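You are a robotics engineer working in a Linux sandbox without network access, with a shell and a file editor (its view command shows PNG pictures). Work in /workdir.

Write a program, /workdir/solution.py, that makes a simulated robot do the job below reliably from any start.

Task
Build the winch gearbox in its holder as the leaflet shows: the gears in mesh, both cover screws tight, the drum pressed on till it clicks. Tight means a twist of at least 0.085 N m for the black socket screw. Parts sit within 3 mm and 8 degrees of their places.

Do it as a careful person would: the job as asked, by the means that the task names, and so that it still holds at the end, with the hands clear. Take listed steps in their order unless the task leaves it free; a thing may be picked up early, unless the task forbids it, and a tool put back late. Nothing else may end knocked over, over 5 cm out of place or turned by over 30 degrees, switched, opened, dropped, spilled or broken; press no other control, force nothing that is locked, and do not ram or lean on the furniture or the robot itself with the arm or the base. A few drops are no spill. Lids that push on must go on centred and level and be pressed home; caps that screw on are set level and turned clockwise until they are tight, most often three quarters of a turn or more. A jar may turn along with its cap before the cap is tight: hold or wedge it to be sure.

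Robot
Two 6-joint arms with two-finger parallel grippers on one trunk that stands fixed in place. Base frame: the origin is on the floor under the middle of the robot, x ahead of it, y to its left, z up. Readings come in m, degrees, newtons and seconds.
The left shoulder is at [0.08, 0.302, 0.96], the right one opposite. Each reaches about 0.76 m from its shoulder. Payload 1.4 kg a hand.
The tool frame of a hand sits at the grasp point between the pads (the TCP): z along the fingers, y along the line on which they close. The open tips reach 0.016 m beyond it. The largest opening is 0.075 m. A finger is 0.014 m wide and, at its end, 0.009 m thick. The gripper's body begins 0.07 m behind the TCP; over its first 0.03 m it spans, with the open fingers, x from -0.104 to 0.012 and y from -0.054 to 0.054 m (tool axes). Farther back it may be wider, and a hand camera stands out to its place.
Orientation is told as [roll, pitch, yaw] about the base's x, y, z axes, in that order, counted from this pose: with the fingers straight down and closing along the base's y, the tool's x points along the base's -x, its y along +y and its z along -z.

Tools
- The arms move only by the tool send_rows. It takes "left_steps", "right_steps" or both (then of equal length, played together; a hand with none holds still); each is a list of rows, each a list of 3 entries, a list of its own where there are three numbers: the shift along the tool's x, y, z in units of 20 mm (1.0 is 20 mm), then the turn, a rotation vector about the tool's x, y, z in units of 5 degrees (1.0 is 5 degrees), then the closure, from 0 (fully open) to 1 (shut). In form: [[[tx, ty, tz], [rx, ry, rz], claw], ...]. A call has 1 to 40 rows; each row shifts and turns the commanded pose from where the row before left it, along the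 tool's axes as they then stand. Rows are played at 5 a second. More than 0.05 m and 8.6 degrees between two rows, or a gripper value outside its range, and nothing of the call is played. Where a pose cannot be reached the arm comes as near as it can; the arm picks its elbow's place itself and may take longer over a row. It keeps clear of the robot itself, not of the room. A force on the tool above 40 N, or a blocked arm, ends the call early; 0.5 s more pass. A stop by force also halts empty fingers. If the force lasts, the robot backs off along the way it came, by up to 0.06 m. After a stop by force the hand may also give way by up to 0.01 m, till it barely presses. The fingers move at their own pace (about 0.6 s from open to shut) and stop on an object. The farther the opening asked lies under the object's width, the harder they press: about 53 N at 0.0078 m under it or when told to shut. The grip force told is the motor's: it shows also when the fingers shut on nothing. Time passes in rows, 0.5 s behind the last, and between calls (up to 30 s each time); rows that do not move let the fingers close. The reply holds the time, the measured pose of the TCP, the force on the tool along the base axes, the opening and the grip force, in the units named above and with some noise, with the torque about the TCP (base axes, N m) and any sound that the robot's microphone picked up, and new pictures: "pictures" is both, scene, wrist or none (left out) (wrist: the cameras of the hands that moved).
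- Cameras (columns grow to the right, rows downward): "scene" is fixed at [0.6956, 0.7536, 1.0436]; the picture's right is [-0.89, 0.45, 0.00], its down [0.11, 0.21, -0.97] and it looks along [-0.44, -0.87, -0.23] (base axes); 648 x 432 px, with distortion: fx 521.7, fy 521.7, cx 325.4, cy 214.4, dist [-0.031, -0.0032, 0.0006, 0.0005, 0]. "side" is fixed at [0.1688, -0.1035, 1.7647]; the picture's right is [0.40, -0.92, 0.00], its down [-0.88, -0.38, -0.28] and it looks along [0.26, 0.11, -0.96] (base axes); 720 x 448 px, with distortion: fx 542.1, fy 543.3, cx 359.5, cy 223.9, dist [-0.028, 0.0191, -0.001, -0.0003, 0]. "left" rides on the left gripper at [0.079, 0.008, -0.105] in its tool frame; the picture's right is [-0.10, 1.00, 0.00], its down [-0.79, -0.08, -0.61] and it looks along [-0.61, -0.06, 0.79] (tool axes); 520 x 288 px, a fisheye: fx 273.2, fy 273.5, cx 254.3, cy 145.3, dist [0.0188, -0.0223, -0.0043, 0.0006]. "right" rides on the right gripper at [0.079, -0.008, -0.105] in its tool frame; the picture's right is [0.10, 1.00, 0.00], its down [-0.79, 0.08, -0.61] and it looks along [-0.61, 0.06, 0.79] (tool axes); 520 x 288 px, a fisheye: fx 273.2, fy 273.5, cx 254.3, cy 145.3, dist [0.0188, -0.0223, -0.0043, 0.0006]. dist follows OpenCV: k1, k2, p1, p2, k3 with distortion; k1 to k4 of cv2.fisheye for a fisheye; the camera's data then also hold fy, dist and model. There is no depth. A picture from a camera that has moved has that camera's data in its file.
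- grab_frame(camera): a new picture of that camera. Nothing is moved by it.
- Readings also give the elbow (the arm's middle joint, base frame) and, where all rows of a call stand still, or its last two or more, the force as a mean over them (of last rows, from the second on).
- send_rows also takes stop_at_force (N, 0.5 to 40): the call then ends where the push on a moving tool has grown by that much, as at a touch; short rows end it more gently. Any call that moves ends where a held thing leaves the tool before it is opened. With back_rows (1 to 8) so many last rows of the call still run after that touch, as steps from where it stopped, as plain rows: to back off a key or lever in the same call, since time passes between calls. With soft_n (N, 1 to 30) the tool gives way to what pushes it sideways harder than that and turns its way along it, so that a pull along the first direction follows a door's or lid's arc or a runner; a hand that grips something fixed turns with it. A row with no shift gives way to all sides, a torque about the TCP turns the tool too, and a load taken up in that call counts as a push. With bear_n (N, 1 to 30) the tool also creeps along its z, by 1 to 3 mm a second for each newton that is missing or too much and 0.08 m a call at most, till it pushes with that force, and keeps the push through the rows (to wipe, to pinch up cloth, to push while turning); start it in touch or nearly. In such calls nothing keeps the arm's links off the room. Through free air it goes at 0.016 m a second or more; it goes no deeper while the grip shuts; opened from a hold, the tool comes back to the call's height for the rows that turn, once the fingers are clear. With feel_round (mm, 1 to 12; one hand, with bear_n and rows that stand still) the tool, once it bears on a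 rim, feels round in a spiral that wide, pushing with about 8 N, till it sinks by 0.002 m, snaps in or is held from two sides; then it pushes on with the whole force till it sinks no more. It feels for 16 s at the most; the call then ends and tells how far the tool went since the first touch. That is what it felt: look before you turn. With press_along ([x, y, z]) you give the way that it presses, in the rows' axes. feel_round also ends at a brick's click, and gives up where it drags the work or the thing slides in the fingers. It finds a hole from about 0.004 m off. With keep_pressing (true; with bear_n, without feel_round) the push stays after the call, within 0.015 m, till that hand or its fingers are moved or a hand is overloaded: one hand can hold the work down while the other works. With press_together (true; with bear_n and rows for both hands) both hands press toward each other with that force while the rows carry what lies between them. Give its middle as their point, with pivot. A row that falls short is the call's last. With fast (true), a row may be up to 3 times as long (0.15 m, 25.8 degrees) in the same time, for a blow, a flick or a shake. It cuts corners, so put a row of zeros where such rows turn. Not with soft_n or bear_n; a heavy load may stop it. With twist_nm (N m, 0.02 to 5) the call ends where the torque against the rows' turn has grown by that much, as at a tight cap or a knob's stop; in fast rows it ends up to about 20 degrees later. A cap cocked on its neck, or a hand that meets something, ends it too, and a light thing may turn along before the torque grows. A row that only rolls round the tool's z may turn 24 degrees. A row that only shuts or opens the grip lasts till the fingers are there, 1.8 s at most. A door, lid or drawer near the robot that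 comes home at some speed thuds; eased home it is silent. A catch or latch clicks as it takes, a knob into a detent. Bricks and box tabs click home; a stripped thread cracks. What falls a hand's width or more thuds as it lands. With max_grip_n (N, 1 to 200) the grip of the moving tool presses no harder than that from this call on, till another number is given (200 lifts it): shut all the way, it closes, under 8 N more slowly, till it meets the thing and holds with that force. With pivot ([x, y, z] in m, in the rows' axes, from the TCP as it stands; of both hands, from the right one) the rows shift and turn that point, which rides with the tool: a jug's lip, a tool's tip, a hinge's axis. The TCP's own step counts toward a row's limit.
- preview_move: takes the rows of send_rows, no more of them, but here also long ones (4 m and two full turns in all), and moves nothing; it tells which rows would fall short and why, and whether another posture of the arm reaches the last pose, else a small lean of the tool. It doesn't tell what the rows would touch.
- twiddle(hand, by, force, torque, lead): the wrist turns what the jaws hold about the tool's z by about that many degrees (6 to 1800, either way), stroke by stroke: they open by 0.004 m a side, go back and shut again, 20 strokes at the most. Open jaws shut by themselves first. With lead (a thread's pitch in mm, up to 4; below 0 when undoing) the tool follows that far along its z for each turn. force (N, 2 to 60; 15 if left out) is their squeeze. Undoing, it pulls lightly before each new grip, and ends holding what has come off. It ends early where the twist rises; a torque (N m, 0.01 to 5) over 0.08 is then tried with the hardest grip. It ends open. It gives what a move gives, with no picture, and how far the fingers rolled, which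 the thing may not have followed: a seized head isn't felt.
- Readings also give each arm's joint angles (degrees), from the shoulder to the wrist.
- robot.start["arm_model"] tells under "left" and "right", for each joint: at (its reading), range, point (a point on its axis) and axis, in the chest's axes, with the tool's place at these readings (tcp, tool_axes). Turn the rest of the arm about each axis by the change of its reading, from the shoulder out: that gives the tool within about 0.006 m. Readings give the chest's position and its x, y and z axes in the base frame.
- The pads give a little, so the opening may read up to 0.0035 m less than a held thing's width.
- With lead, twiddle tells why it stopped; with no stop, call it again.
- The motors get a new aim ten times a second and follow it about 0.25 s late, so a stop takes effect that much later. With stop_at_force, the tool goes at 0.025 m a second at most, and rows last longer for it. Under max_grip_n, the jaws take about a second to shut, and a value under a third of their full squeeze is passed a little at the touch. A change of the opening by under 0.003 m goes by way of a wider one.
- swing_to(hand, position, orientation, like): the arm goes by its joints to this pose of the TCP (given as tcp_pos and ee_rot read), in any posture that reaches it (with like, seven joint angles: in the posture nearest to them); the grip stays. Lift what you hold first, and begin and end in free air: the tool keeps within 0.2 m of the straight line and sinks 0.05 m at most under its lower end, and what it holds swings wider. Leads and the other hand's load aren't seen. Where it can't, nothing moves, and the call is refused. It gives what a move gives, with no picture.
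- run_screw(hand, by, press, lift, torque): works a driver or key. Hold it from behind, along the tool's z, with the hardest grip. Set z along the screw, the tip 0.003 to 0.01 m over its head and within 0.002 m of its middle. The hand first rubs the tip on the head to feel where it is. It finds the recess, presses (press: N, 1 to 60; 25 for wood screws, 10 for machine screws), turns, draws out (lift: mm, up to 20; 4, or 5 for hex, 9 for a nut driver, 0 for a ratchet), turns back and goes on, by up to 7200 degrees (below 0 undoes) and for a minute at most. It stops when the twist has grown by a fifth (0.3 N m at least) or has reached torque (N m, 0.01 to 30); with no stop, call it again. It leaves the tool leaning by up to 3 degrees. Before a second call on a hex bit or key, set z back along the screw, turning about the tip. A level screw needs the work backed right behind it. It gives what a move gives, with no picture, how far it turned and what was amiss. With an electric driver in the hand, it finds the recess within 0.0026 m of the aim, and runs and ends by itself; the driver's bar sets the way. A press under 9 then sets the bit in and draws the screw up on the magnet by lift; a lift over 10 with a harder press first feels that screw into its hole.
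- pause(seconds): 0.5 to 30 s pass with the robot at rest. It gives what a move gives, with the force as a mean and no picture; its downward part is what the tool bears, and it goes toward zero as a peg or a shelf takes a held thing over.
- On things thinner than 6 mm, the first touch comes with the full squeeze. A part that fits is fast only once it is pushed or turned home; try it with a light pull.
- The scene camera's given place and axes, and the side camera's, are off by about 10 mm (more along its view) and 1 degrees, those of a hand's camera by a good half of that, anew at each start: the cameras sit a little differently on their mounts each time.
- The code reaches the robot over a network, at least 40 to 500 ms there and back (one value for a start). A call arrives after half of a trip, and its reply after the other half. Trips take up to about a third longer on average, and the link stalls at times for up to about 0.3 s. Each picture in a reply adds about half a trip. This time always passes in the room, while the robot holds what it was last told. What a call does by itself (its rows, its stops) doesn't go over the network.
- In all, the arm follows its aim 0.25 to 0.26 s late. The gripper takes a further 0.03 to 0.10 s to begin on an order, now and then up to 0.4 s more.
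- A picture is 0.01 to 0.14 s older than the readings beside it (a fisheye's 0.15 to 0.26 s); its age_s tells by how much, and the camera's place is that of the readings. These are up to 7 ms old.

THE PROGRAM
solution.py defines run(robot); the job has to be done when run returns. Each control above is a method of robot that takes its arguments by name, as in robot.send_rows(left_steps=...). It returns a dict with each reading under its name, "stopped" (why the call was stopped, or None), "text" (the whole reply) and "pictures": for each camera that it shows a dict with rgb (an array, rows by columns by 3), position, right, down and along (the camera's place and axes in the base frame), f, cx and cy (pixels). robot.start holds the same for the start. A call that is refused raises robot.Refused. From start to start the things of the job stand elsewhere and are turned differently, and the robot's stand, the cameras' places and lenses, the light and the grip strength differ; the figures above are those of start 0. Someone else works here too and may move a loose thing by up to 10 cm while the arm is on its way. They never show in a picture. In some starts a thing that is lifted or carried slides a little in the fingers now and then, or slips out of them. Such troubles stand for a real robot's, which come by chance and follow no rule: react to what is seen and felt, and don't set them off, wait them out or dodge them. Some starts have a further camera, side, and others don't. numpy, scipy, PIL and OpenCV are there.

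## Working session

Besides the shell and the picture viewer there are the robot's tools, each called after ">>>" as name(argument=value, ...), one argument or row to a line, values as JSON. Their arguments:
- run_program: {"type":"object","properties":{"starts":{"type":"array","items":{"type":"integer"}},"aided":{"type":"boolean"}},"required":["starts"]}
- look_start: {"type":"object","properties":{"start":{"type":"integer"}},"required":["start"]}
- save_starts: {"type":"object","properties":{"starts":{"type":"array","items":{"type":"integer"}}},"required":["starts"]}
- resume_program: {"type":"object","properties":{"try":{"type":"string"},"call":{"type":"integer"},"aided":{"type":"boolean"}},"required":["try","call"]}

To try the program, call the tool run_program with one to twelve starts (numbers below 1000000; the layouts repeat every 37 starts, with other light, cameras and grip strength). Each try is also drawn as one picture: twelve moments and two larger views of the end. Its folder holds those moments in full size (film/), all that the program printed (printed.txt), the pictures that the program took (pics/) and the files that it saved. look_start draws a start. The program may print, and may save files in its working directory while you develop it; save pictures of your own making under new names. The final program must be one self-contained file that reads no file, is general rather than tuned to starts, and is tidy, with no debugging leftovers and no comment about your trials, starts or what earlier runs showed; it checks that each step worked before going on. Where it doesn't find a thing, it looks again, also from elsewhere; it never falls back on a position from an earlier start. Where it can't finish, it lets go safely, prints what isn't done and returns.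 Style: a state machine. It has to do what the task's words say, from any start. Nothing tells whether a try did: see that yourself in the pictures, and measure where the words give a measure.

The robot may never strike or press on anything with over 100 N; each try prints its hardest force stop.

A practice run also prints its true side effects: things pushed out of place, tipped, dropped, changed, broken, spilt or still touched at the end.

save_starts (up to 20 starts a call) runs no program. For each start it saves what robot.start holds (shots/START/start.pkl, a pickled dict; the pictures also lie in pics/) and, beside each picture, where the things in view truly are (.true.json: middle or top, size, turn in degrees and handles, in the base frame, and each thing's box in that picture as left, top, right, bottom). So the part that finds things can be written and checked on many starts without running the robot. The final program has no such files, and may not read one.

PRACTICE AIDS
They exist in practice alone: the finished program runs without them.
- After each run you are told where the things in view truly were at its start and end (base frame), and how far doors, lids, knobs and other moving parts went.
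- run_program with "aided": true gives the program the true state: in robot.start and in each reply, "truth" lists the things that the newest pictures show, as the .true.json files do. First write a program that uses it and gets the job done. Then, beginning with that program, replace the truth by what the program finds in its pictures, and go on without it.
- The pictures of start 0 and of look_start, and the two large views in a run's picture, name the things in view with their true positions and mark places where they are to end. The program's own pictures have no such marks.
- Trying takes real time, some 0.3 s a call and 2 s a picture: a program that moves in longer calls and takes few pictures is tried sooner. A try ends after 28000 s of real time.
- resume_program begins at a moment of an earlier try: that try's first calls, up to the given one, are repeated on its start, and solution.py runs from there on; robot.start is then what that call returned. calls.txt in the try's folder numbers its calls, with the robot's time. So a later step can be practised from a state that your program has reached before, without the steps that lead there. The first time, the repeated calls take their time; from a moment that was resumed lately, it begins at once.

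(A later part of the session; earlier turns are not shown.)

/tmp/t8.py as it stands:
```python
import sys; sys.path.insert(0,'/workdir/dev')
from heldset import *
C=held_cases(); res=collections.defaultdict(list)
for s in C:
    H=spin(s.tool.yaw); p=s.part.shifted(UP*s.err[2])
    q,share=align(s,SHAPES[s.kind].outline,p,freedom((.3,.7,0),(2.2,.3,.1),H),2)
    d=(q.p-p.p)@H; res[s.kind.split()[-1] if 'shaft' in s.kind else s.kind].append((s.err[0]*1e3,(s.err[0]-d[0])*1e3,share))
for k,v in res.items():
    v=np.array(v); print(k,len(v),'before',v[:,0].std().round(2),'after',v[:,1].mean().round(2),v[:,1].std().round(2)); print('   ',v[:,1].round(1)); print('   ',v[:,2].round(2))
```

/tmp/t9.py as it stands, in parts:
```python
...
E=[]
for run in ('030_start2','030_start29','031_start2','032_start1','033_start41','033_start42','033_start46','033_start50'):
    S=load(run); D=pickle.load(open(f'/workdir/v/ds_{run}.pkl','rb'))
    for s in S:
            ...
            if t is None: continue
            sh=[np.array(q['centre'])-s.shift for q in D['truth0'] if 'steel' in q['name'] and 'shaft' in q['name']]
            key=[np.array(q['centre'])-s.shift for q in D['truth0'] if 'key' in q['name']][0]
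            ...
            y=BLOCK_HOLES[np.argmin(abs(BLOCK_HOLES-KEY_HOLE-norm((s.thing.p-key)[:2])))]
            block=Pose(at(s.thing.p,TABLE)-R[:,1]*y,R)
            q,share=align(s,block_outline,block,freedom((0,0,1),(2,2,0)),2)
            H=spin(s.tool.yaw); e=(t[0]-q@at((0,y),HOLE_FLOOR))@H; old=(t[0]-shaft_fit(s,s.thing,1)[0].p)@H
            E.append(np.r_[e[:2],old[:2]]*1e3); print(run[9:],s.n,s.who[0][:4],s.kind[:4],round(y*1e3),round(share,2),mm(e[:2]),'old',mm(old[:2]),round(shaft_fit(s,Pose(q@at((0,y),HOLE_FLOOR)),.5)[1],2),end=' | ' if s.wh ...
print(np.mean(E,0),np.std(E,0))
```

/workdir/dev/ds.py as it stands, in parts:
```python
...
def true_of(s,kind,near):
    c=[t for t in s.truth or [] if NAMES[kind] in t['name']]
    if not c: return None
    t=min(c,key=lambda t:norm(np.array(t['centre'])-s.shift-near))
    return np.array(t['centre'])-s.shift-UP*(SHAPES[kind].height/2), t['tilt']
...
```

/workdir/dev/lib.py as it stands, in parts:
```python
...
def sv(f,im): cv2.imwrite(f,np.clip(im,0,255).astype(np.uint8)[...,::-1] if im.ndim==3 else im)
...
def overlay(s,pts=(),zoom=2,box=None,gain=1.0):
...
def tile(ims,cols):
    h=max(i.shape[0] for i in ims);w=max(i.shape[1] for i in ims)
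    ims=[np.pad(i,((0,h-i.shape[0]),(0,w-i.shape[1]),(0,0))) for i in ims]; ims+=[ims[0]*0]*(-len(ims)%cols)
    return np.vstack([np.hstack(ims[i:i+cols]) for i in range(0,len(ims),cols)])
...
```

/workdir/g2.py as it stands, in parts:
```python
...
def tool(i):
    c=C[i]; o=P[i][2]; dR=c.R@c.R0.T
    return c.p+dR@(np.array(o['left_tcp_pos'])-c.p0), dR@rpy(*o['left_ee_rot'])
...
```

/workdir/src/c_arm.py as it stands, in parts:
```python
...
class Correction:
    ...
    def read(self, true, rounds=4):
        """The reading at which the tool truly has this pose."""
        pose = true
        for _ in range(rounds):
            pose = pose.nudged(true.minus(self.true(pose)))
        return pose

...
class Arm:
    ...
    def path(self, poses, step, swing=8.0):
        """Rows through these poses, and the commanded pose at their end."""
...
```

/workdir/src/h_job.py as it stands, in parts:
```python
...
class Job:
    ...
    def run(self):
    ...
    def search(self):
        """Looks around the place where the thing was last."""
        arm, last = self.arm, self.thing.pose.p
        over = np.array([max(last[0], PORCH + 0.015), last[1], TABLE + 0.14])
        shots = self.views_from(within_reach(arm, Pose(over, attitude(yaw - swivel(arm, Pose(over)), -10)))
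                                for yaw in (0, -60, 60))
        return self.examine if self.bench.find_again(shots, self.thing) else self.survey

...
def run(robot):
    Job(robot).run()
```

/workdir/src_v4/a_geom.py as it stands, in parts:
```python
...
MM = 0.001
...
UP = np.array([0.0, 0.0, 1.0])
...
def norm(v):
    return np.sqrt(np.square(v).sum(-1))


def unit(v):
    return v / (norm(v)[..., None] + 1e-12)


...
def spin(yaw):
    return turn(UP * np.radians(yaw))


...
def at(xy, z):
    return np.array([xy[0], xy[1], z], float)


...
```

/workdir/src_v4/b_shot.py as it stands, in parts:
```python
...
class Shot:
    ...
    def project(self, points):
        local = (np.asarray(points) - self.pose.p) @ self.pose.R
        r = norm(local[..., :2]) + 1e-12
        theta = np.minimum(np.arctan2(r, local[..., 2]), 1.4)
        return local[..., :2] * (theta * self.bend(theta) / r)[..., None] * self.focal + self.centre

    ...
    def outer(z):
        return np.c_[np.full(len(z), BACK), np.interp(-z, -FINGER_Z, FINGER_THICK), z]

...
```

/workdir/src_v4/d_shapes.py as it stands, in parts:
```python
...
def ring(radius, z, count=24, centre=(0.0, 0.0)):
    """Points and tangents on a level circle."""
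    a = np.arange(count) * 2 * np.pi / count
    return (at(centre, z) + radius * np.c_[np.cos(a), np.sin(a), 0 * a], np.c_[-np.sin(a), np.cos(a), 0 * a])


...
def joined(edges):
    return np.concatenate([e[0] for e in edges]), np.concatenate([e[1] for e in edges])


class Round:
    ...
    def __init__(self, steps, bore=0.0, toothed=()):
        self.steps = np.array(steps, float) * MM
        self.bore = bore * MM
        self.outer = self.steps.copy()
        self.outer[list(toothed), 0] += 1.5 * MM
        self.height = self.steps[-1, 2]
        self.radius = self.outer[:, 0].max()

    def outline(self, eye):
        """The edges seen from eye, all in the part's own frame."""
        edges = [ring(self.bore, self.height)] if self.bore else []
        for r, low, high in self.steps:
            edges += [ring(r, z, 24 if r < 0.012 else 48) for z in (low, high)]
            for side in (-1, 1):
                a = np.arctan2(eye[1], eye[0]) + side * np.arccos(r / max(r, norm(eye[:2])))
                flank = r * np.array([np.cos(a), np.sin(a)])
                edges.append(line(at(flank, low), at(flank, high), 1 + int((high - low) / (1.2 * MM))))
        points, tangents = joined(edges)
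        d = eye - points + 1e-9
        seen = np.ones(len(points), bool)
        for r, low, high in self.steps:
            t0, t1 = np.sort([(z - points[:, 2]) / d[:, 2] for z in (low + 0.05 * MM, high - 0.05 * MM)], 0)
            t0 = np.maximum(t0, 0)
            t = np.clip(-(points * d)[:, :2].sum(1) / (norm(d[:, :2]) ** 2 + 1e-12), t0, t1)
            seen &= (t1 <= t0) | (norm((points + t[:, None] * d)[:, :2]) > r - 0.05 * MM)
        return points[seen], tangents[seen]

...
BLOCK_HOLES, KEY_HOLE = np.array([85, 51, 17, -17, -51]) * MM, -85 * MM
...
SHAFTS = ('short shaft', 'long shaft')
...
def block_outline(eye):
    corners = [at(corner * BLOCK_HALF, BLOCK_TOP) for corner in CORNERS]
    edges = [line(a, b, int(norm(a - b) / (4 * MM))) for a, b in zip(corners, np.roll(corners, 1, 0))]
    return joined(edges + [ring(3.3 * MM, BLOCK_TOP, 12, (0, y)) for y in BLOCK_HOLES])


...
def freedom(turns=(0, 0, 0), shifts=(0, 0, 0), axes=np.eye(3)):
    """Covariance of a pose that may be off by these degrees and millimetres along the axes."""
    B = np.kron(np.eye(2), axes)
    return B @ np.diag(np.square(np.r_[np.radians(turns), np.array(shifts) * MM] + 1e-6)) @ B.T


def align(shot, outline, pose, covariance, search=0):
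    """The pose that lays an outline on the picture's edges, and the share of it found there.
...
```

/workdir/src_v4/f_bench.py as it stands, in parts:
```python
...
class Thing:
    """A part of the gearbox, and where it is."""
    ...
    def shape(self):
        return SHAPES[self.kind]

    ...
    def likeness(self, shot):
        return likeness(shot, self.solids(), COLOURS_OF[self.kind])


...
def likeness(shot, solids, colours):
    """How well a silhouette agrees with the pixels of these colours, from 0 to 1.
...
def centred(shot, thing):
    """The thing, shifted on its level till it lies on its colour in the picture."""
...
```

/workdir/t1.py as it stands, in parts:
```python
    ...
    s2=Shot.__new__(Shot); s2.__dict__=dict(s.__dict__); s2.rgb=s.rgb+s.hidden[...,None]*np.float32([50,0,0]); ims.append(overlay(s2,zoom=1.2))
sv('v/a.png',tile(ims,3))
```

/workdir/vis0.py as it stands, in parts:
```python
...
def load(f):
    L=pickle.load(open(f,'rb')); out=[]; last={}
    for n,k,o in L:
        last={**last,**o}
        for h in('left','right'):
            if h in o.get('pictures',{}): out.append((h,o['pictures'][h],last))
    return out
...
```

```bash
cd /workdir; python3 - <<'E'
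s=open('/tmp/t9.py').read()
s=s.replace("D=pickle.load(open(f'/workdir/v/ds_{run}.pkl','rb'))","""import re; m=re.search(r'block \\[(.*?)\\].*?long shaft \\[(.*?)\\]',open(f'/workdir/runs/{run}/log.txt').read()); bl=np.array(m.group(1).split(),float)*MM
    ss=[np.array(x.split(),float)*MM for x in re.findall(r'shaft \\[(.*?)\\]',[l for l in open(f'/workdir/runs/{run}/log.txt') if ' block ' in l][0])]""")
a=s.index("            sh=[np.array(q"); b=s.index("            block=Pose")
s=s[:a]+"""            far=max(ss,key=lambda p:norm(p-bl)); d=unit(at(far-bl,0)); R=np.array([[d[1],d[0],0],[-d[0],d[1],0],[0,0,1]])
            y=BLOCK_HOLES[np.argmin(abs(BLOCK_HOLES-(s.thing.p-bl)@d))]
"""+s[b:]
open('/tmp/t9.py','w').write(s)
E
python3 /tmp/t9.py
```

```text
2 89 appr shor 85 0.72 [-0.6 -1. ] old [ 0.4 -0. ] 0.52 | 2 91 grip shor 85 0.67 [-0.8 -1.4] old [ 0.7 -0.5] 0.68
2 131 appr shor 17 0.3 [-1.8 -5.5] old [ 1.4 -1.1] 0.21 | 2 133 grip shor -17 0.42 [-2.2 -0.4] old [ 0.7 -0.8] 0.56
2 166 appr shor 51 0.71 [-0.9 -1.1] old [-0.9 -0.4] 0.54 | 2 168 grip shor 51 0.69 [-0.5 -0.5] old [ 0.9 -0.6] 0.52
2 225 appr shor -51 0.15 [-4.  -0.2] old [-2.6 -0.4] 0.29 | 2 227 grip shor -51 0.17 [-3.  -0.2] old [-0.7 -0.1] 0.44
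2 239 appr long 17 0.75 [0.3 0.2] old [ 1.9 -0. ] 0.58 | 2 241 grip long 17 0.75 [0.2 0.3] old [1.  0.1] 0.78
29 105 appr shor 85 0.52 [-0.8 -0.3] old [-1.  -0.2] 0.69 | 29 107 grip shor 85 0.61 [-0.9 -0.4] old [-0.9 -0.2] 0.67
29 146 appr shor 51 0.74 [0.2 0.1] old [0. 0.] 0.7 | 29 148 grip shor 51 0.74 [0.3 0.1] old [ 1.4 -0.3] 0.63
29 161 appr long 17 0.65 [-0.1 -0.2] old [-1.4 -0.2] 0.67 | 29 163 grip long 17 0.63 [ 0.  -0.1] old [-1.6 -0.3] 0.72
2 83 appr shor 85 0.68 [-0.5 -1.4] old [-0.7 -0.6] 0.66 | 2 85 grip shor 85 0.71 [-0.4 -1.3] old [ 1.  -0.4] 0.7
2 97 appr shor 51 0.72 [-1.2 -1.2] old [-1.2 -0.9] 0.66 | 2 99 grip shor 51 0.63 [-0.8 -0.8] old [-0.  -0.8] 0.68
2 143 appr long 17 0.79 [-0.   0.1] old [1.3 0.2] 0.58 | 2 145 grip long 17 0.74 [0.1 0.1] old [ 2.2 -0.1] 0.71
1 98 appr shor 85 0.7 [-0.3 -0.1] old [-0.5  0.1] 0.72 | 1 100 grip shor 85 0.6 [-0.4 -0. ] old [-0.3 -0. ] 0.74
1 114 appr shor 51 0.74 [-0.1  0.1] old [-0.5  0.4] 0.78 | 1 116 grip shor 51 0.65 [0.  0.1] old [0.9 0.1] 0.55
1 162 appr long 17 0.72 [-0.7  0.5] old [-1.1  0.8] 0.76 | 1 164 grip long 17 0.68 [-1.1  0.5] old [-1.5  0.7] 0.67
41 176 appr shor 85 0.23 [ 0.9 -2. ] old [ 0.3 -1. ] 0.53 | 41 178 grip shor 85 0.24 [ 1.3 -2.2] old [ 0.6 -0.7] 0.8
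41 335 appr shor 51 0.24 [-1.6 -0.5] old [-0.8 -1. ] 0.57 | 41 337 grip shor 51 0.25 [-0.3 -1.1] old [ 0.9 -1.2] 0.52
41 350 appr long 17 0.27 [ 1.9 -1.5] old [2.8 0. ] 0.61 | 41 352 grip long 17 0.32 [ 2.1 -2.1] old [2.7 0.2] 0.12
42 238 appr shor 85 0.71 [-0.7 -0.4] old [-0.  -0.2] 0.65 | 42 240 grip shor 85 0.68 [ 0.3 -0.4] old [ 0.1 -0.4] 0.62
42 397 appr shor 51 0.8 [ 0.2 -0.4] old [-0.2 -0. ] 0.73 | 42 399 grip shor 51 0.79 [ 0.1 -0.4] old [ 0.3 -0.4] 0.69
42 530 appr long 17 0.68 [0.1 0.5] old [ 0.3 -0.2] 0.72 | 42 532 grip long 17 0.71 [-0.4 -0.1] old [-0.4 -0.4] 0.69
46 132 appr shor 51 0.51 [-0.3  0.2] old [-0.1  0.2] 0.66 | 46 134 grip shor 51 0.65 [-0.5  0.1] old [0.8 0.2] 0.63
46 147 appr shor 85 0.64 [-0.8 -1. ] old [-0.8  0.3] 0.53 | 46 149 grip shor 85 0.66 [-0.6 -0.3] old [ 0.9 -0.3] 0.57
46 180 appr long 17 0.52 [ 0.6 -1.3] old [ 0.1 -1. ] 0.61 | 46 182 grip long 17 0.7 [ 0.6 -1. ] old [-0.6 -1. ] 0.71
50 99 appr shor 85 0.62 [-0.  -0.3] old [-0.6  0.5] 0.65 | 50 101 grip shor 85 0.61 [-0.1  0.1] old [-0.6  0.5] 0.46
50 113 appr shor 51 0.52 [-0.4 -1.5] old [-1.5 -0.4] 0.58 | 50 115 grip shor 51 0.55 [ 0.1 -0.6] old [-0.1 -0.5] 0.49
50 127 appr long 17 0.58 [-0.8 -1. ] old [-1.3  0. ] 0.66 | 50 129 grip long 17 0.51 [-0.6 -0.8] old [-1.6  0.3] 0.66
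[-0.364  -0.6204  0.0019 -0.2281] [0.9999 0.9511 1.1284 0.4586]
```

```bash
cd /workdir; python3 - <<'E'
s=open('/tmp/t9.py').read()
s=s.replace("E=[]","E=[]; ims=[]").replace("            E.append(","            if (run[9:],s.n) in [('41',178),('41',352),('41',335),('50',115),('2',85),('46',182)]: ims.append(overlay(s,[(q@block_outline(UP)[0],(255,0,0))],1.2))\n            E.append(")
s+="\nsv('v/a.png',tile(ims,3))"
open('/tmp/t9b.py','w').write(s)
E
python3 /tmp/t9b.py >/dev/null; grep -m1 " block " runs/033_start41/log.txt | cut -c1-250
```

```text
  34   73.5    case [420.3   0.1 740. ] -0.04 block [518.9  89.8 740. ] cover [ 603 -111  750] long shaft [518 107 748] short shaft [513 175 748] short shaft [516 141 748] drum [ 343 -115  740] screw [ 400 -106  740] bush [596 184 740] bush [489 225 
```

View /workdir/v/a.png

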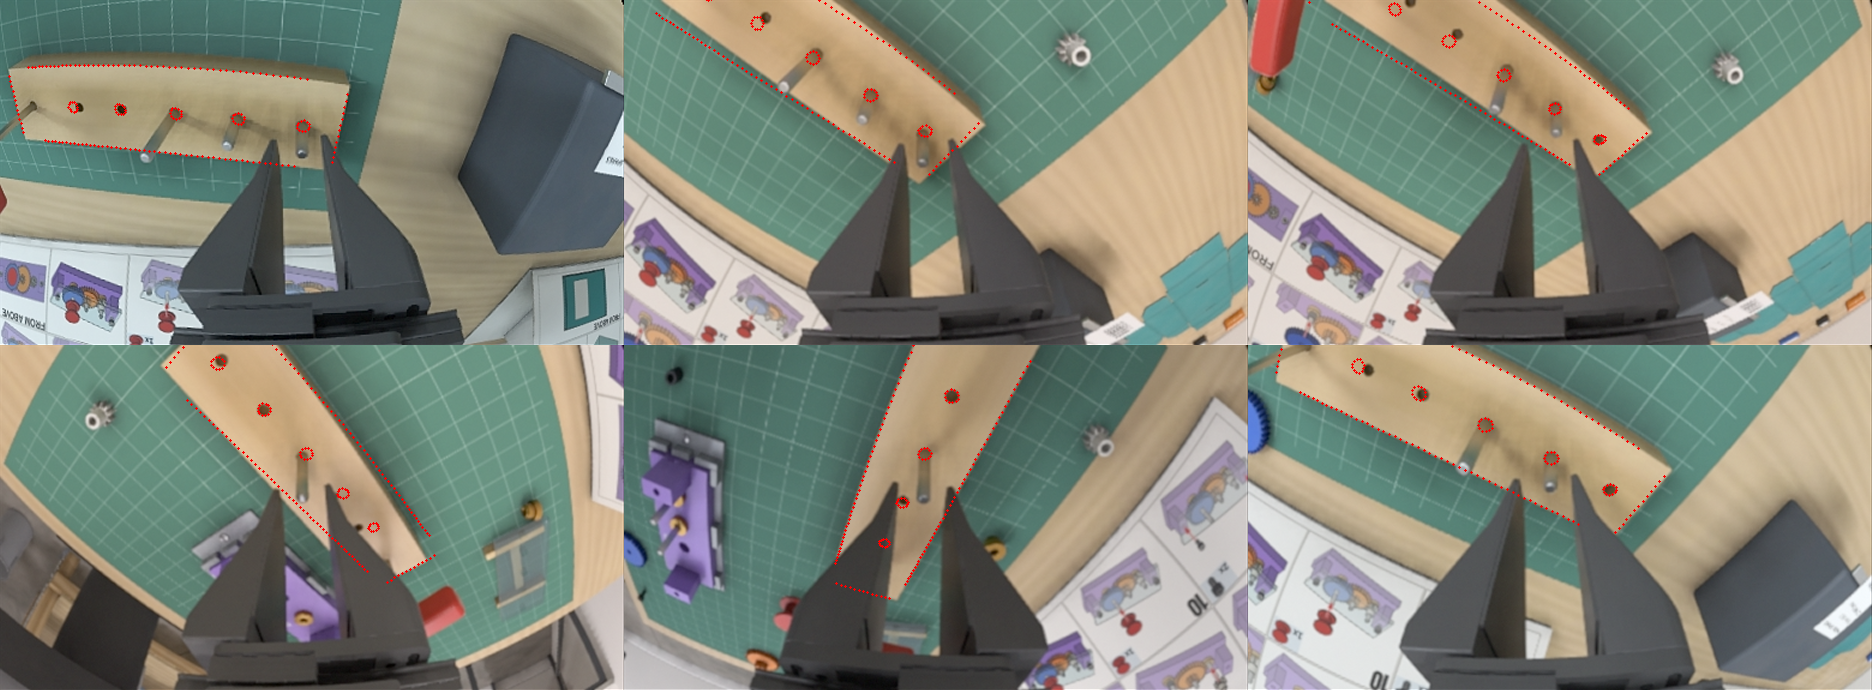

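```bash
cd /workdir; cat > /tmp/t10.py <<'E'
import sys; sys.path.insert(0,'/workdir/dev')
from ds import *
res=collections.defaultdict(list)
for run in ('030_start2','030_start29','031_start2','032_start1','033_start41','033_start42','033_start46','033_start50'):
    for s in load(run):
        if s.who[0] in('approach','grip') and s.kind not in SHAFTS and s.thing.R[2,2]>.9:
            t=true_of(s,s.kind,s.thing.p)
            if t is None or t[1]>5: continue
            H=spin(s.tool.yaw); th=Thing(s.kind,s.thing); doubt=2.5 if s.who[0]=='approach' else 1; o=[norm((t[0]-s.thing.p)[:2])*1e3]
            for st in (th,centred(s,th)):
                q,share=align(s,th.shape.outline,st.pose,freedom((0,0,2*(s.kind=='cover')),(doubt,doubt,0)),2)
                o+=[*((t[0]-q.p)@H)[:2]*1e3,share,Thing(s.kind,q).likeness(s)[0]]
            res[s.kind].append((run[9:],s.n,s.who[0][:1],round(s.tool.tilt),o))
for k,v in res.items():
    A=np.array([x[4] for x in v]); g=np.array([x[4][0]<5 and x[3]<30 for x in v])
    print(k,len(v),'plain',A[g,1:3].mean(0).round(1),A[g,1:3].std(0).round(2),'share',np.percentile(A[g,3],[0,10,50]).round(2),'like',np.percentile(A[g,4],[0,10,50]).round(2),'centred',A[g,5:7].mean(0).round(1),A[g,5:7].std(0).round(2),np.percentile(A[g,7],[0,10,50]).round(2))
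    for x in v:
        if max(norm(np.array(x[4][1:3])),norm(np.array(x[4][5:7])))>1.9: print('    ',*x[:4],np.round(x[4],2))
E
python3 /tmp/t10.py
```

```text
bush 52 plain [ 0.2 -0.1] [0.52 0.59] share [0.22 0.51 0.6 ] like [0.   0.73 0.88] centred [ 0.1 -0.1] [0.53 0.57] [0.22 0.51 0.6 ]
     41 97 g 47 [ 0.12 -0.02 -0.12  0.57  0.42 11.51  0.74  0.17  0.4 ]
     41 115 g 47 [ 0.74  0.05 -0.5   0.6   0.66  6.57 -0.22  0.25  0.59]
     41 134 g 50 [ 1.02  0.31 -0.14  0.59  0.66  6.76 -0.74  0.25  0.56]
     46 56 g 18 [ 0.67 -1.59  2.02  0.22  0.   -1.59  2.02  0.22  0.  ]
spacer 14 plain [-0.3 -0.2] [0.39 0.18] share [0.43 0.47 0.55] like [0.72 0.74 0.79] centred [-0.3 -0.2] [0.43 0.24] [0.42 0.45 0.56]
orange gear 13 plain [-0.1  0.4] [1.3  1.17] share [0.19 0.27 0.3 ] like [0.84 0.85 0.86] centred [-0.   0.3] [0.76 0.93] [0.15 0.2  0.27]
     2 208 a 0 [ 1.64 -1.78 -1.87  0.43  0.85 -1.5  -2.03  0.35  0.85]
     2 210 g 0 [ 2.52 -1.43 -2.03  0.31  0.86 -0.03 -0.42  0.28  0.86]
     1 191 a 0 [ 0.51 -1.27  1.78  0.37  0.86 -0.43  1.65  0.28  0.86]
     46 328 a 0 [96.08 -7.43 96.23  0.18  0.   -7.43 96.23  0.18  0.  ]
     50 222 a 1 [1.44 2.57 0.36 0.28 0.84 1.67 0.51 0.3  0.84]
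     50 224 g 0 [ 1.75  2.21  0.4   0.28  0.86  0.23 -0.08  0.29  0.87]
pinion 16 plain [0.  0.1] [0.5  0.54] share [0.27 0.31 0.5 ] like [0.69 0.73 0.8 ] centred [0. 0.] [0.47 0.46] [0.33 0.33 0.48]
     42 584 g 40 [ 0.6   0.44 -0.15  0.47  0.75 -9.75 -1.96  0.31  0.69]
blue gear 15 plain [ 0.4 -0. ] [0.41 0.49] share [0.19 0.2  0.27] like [0.92 0.92 0.95] centred [ 0.3 -0.1] [0.48 0.49] [0.21 0.24 0.3 ]
     42 631 a 0 [ 70.68  65.57 -31.88   0.2    0.    65.57 -31.88   0.2    0.  ]
cover 12 plain [0.1 0.2] [0.31 0.28] share [0.49 0.51 0.65] like [0.87 0.87 0.89] centred [-0.7  0.2] [1.54 0.3 ] [0.43 0.45 0.58]
     29 251 g 0 [ 0.4   0.2   0.43  0.68  0.89 -2.08  0.53  0.46  0.88]
     2 257 g 0 [ 0.51 -0.32  0.44  0.73  0.88 -4.67  0.49  0.49  0.87]
     42 667 a 15 [10.32 -0.91 -9.15  0.32  0.75 -0.68 -7.99  0.22  0.77]
     42 669 g 15 [ 9.2  -0.9  -8.54  0.28  0.78 -2.17 -2.53  0.16  0.81]
screw 31 plain [-0.2 -0.2] [0.43 0.35] share [0.39 0.51 0.58] like [0.13 0.76 0.81] centred [-0.5 -0.2] [1.21 0.4 ] [0.38 0.47 0.6 ]
     1 346 a 20 [ 0.65  0.23  0.05  0.39  0.13 -6.67  0.86  0.38  0.13]
drum 6 plain [-0.2  0.2] [0.5  0.42] share [0.56 0.58 0.65] like [0.95 0.96 0.97] centred [-0.1  0.2] [0.51 0.42] [0.59 0.62 0.67]
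```

```bash
cd /workdir; cat > /tmp/t11.py <<'E'
import sys; sys.path.insert(0,'/workdir/dev')
from ds import *
res=collections.defaultdict(list); ims=[]
for run in ('028_start2','028_start29','030_start2','030_start29','031_start2','032_start1','033_start41','033_start42','033_start46','033_start50'):
    for s in load(run):
        if s.who[0] in('approach','grip') and s.kind in ('orange gear','blue gear') and s.thing.R[2,2]>.9:
            t=true_of(s,s.kind,s.thing.p)
            if t is None or t[1]>5 or norm(t[0]-s.thing.p)>.006: continue
            H=spin(s.tool.yaw); th=Thing(s.kind,s.thing); c=centred(s,th); o=[]
            bore=lambda eye: ring(th.shape.bore,th.shape.height)
            def tips(eye): return joined([ring(th.shape.bore,th.shape.height),ring(th.shape.bore,th.shape.height)])
            q,sh=align(s,bore,c.pose,freedom(shifts=(1,1,0)),2)
            for p in (c.pose,q): o+=[*((t[0]-p.p)@H)[:2]*1e3]
            res[s.kind].append(o+[sh])
            if s.who[0]=='grip':
                u=s.project(q@at((0,0),.009)); ims.append(overlay(s,[(q@bore(0)[0][::2],(0,255,0))],3,(u[0]-50,u[1]-45,u[0]+50,u[1]+45)))
for k,v in res.items():
    v=np.array(v); print(k,len(v),v.mean(0).round(2),v.std(0).round(2)); print(v.round(1).T)
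sv('v/a.png',tile(ims,5))
E
python3 /tmp/t11.py
```

```text
orange gear 16 [-0.01 -0.12  0.06  0.06  0.74] [0.34 0.3  0.22 0.32 0.1 ]
[[ 0.1 -0.1  0.2  0.1 -0.  -0.  -0.5 -0.7 -0.1 -0.2 -0.1 -0.4  0.2  0.1  0.8  0.4]
 [-0.1 -0.4 -0.4 -0.2 -0.6 -0.5 -0.3 -0.4  0.4  0.3  0.3  0.1 -0.1 -0.1  0.1 -0. ]
 [ 0.   0.1  0.1  0.  -0.1 -0.1 -0.3 -0.3  0.   0.  -0.1  0.2  0.3  0.4  0.4  0.3]
 [ 0.   0.   0.   0.2 -0.6 -0.4 -0.1 -0.   0.6  0.6  0.5  0.4  0.   0.1 -0.3 -0.2]
 [ 0.8  0.8  0.6  0.6  0.8  0.7  0.7  0.7  0.9  0.9  0.6  0.8  0.8  0.7  0.8  0.8]]
blue gear 18 [-0.4  -0.26  0.01 -0.09  0.77] [0.31 0.32 0.3  0.34 0.07]
[[-0.2 -0.2 -0.3 -0.5 -0.6 -0.7 -0.5 -0.4 -0.5 -0.6 -0.6 -0.5 -0.8 -0.8  0.4  0.2 -0.3 -0.4]
 [-0.5 -0.6 -0.1 -0.   0.  -0.1 -0.6 -0.6 -0.8 -0.8  0.1  0.  -0.2 -0.4  0.1  0.3 -0.3 -0.2]
 [ 0.   0.   0.2 -0.1 -0.4 -0.2 -0.2 -0.1  0.2  0.3  0.  -0.1 -0.5 -0.5  0.5  0.5  0.2  0.3]
 [-0.6 -0.6  0.   0.   0.1  0.1 -0.5 -0.5  0.1  0.   0.1 -0.2 -0.1 -0.3  0.5  0.7 -0.2 -0.1]
 [ 0.7  0.7  0.9  0.7  0.6  0.8  0.8  0.8  0.8  0.8  0.9  0.8  0.8  0.8  0.8  0.8  0.8  0.8]]
```

View /workdir/v/a.png

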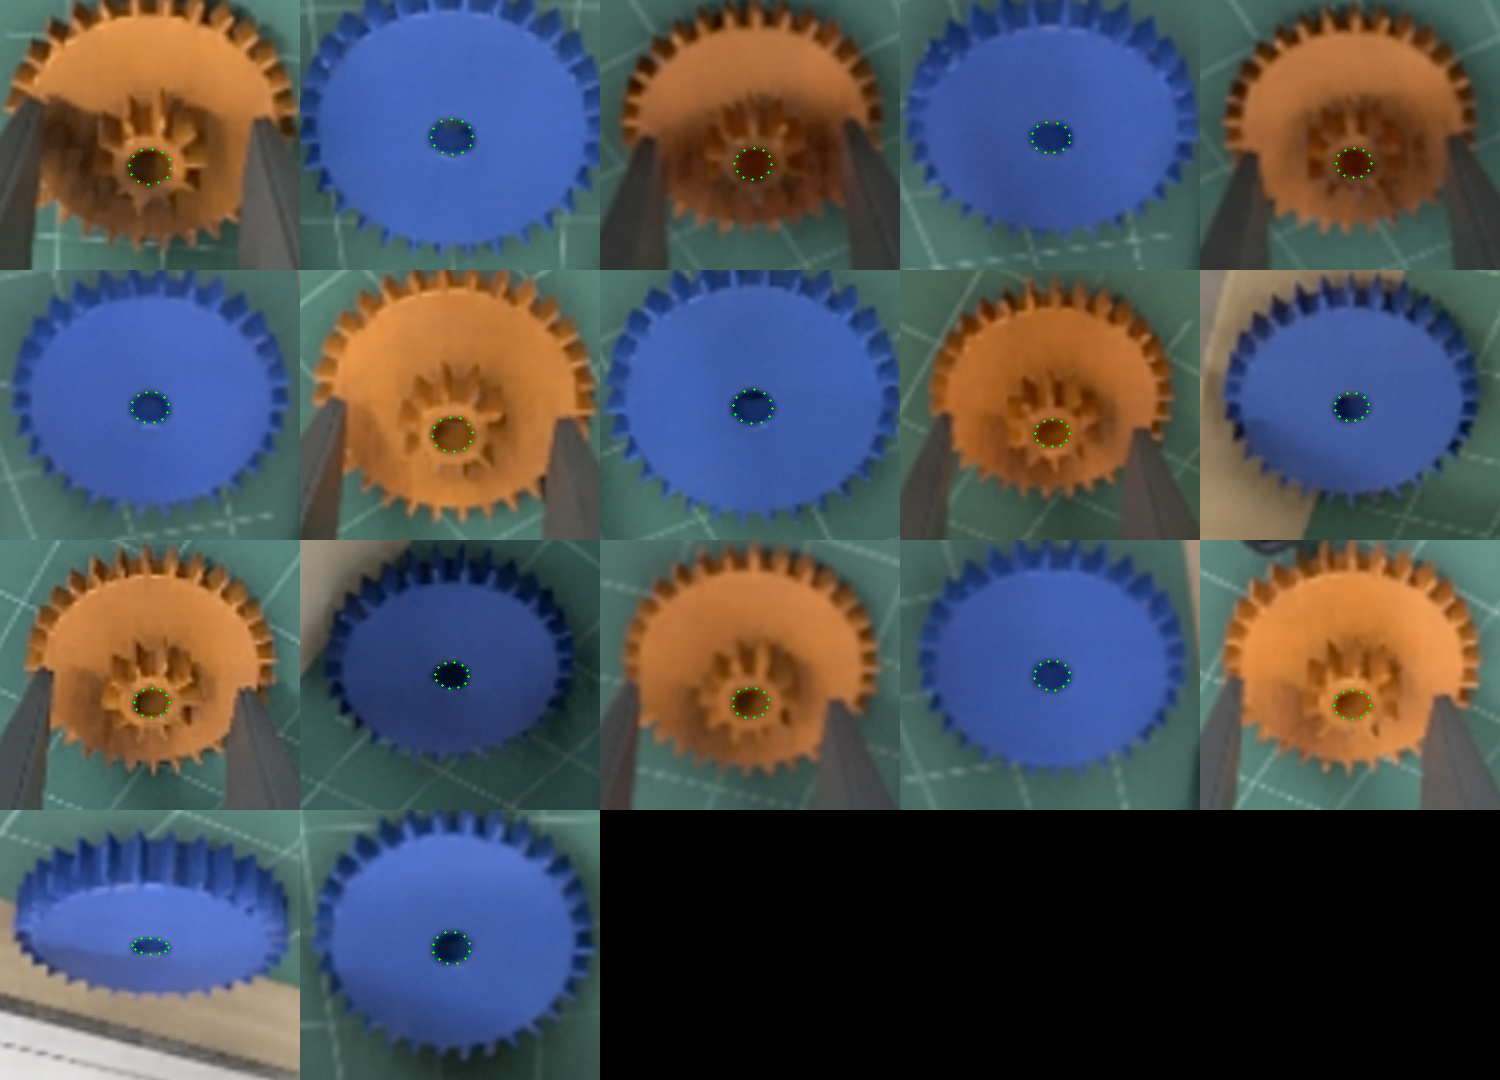

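```bash
cd /workdir; python3 - <<'E'
def sub(f,a,b,n=1):
    s=open(f).read(); assert s.count(a)>=1,(f,a); open(f,'w').write(s.replace(a,b) if n==0 else s.replace(a,b,n))
f='src/d_shapes.py'
sub(f,"""        self.outer[list(toothed), 0] += 1.5 * MM
""","""        self.outer[list(toothed), 0] += 1.5 * MM
        self.smooth = np.delete(self.steps, list(toothed), 0)
""")
sub(f,"""        for r, low, high in self.steps:
            edges += [ring""","""        for r, low, high in self.smooth:
            edges += [ring""")
E
python3 /tmp/t8.py; python3 - <<'E'
s=open('/tmp/t8.py').read().replace("(2.2,.3,.1),H),2)","(1.,.3,.1),H),0)").replace("res[s.kind.split()","s.kind in SHAFTS or res[s.kind.split()")
exec(s)
E
```

```text
bush 22 before 1.31 after 0.16 0.6
    [ 0.7  0.1  0.1  0.2 -1.1  1.1 -0.9 -0.3 -0.5  0.7  0.9  1.   0.5  0.   0.3  0.7  0.7 -0.  -0.1  0.4 -0.7 -0.3]
    [0.65 0.56 0.53 0.57 0.31 0.61 0.62 0.47 0.48 0.51 0.48 0.49 0.61 0.62 0.55 0.53 0.51 0.4  0.58 0.44 0.45 0.42]
shaft 26 before 1.81 after 2.21 1.9
    [ 4.3  4.1  3.1  3.4  1.5  1.2  1.9  1.6  4.4  2.1  4.5  2.2  5.2  1.8  3.7  1.3  4.5  1.2  2.4 -1.3  1.3  3.8 -2.9  0.4 -0.7  2.5]
    [0.44 0.38 0.71 0.46 0.8  0.34 0.48 0.58 0.49 0.68 0.47 0.56 0.35 0.58 0.41 0.65 0.59 0.63 0.52 0.74 0.46 0.41 0.76 0.47 0.16 0.65]
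spacer 7 before 1.8 after 0.94 2.52
    [-1.6  5.3 -1.  -1.1  4.1 -0.   1. ]
    [0.33 0.37 0.63 0.61 0.25 0.52 0.21]
orange gear 6 before 0.61 after 0.34 0.35
    [ 0.2  0.4  0.2  0.4 -0.2  1. ]
    [0.75 0.47 0.75 0.79 0.79 0.88]
pinion 6 before 0.31 after 0.03 0.31
    [ 0.6  0.   0.  -0.4 -0.1 -0. ]
    [0.56 0.71 0.63 0.75 0.62 0.34]
blue gear 6 before 1.34 after -0.22 0.36
    [ 0.1 -0.7 -0.1 -0.2 -0.6  0.3]
    [0.75 0.58 0.75 0.83 0.67 0.67]
screw 16 before 0.87 after -0.53 0.69
    [-0.2  0.4 -0.9  0.2 -0.2 -1.2 -0.8 -2.4 -0.4 -0.6 -1.  -1.  -0.4 -0.6 -0.1  0.6]
    [0.31 0.49 0.46 0.41 0.55 0.38 0.43 0.48 0.41 0.36 0.35 0.5  0.45 0.31 0.53 0.  ]
drum 3 before 0.46 after -0.18 0.34
    [-0.5 -0.3  0.3]
    [0.48 0.63 0.49]
bush 22 before 1.31 after 0.08 1.22
    [ 0.7  0.2  0.3  0.2 -0.6  1.1 -0.3 -0.3 -0.7  0.7  1.1  3.8  0.8 -2.5 -2.1  0.7 -0.5 -0.1 -0.1  0.1  0.4 -1.2]
    [0.69 0.57 0.33 0.6  0.51 0.61 0.17 0.47 0.45 0.47 0.57 0.27 0.6  0.32 0.15 0.59 0.22 0.39 0.56 0.36 0.49 0.3 ]
spacer 7 before 1.8 after -0.96 1.81
    [-0.8  0.3 -1.  -5.  -0.2 -1.1  1. ]
    [0.19 0.51 0.6  0.23 0.49 0.42 0.21]
orange gear 6 before 0.61 after 0.36 0.35
    [ 0.2  0.5  0.2  0.5 -0.2  1. ]
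    [0.75 0.4  0.83 0.83 0.71 0.88]
pinion 6 before 0.31 after -0.34 0.4
    [-1.2 -0.  -0.1 -0.4 -0.1 -0.2]
    [0.2  0.69 0.63 0.74 0.62 0.44]
blue gear 6 before 1.34 after -0.66 1.25
    [ 0.1 -0.3 -0.  -3.4 -0.5  0.2]
    [0.71 0.42 0.75 0.1  0.62 0.71]
screw 16 before 0.87 after -0.63 0.98
    [-0.2  0.4 -0.2  0.2 -3.4 -0.2  0.  -1.1 -1.7 -1.9 -1.  -1.  -0.4 -0.  -0.2  0.6]
    [0.26 0.49 0.52 0.37 0.32 0.36 0.36 0.41 0.58 0.36 0.42 0.47 0.39 0.26 0.53 0.  ]
drum 3 before 0.46 after 0.01 0.33
    [-0.5  0.3  0.2]
    [0.46 0.43 0.45]
```

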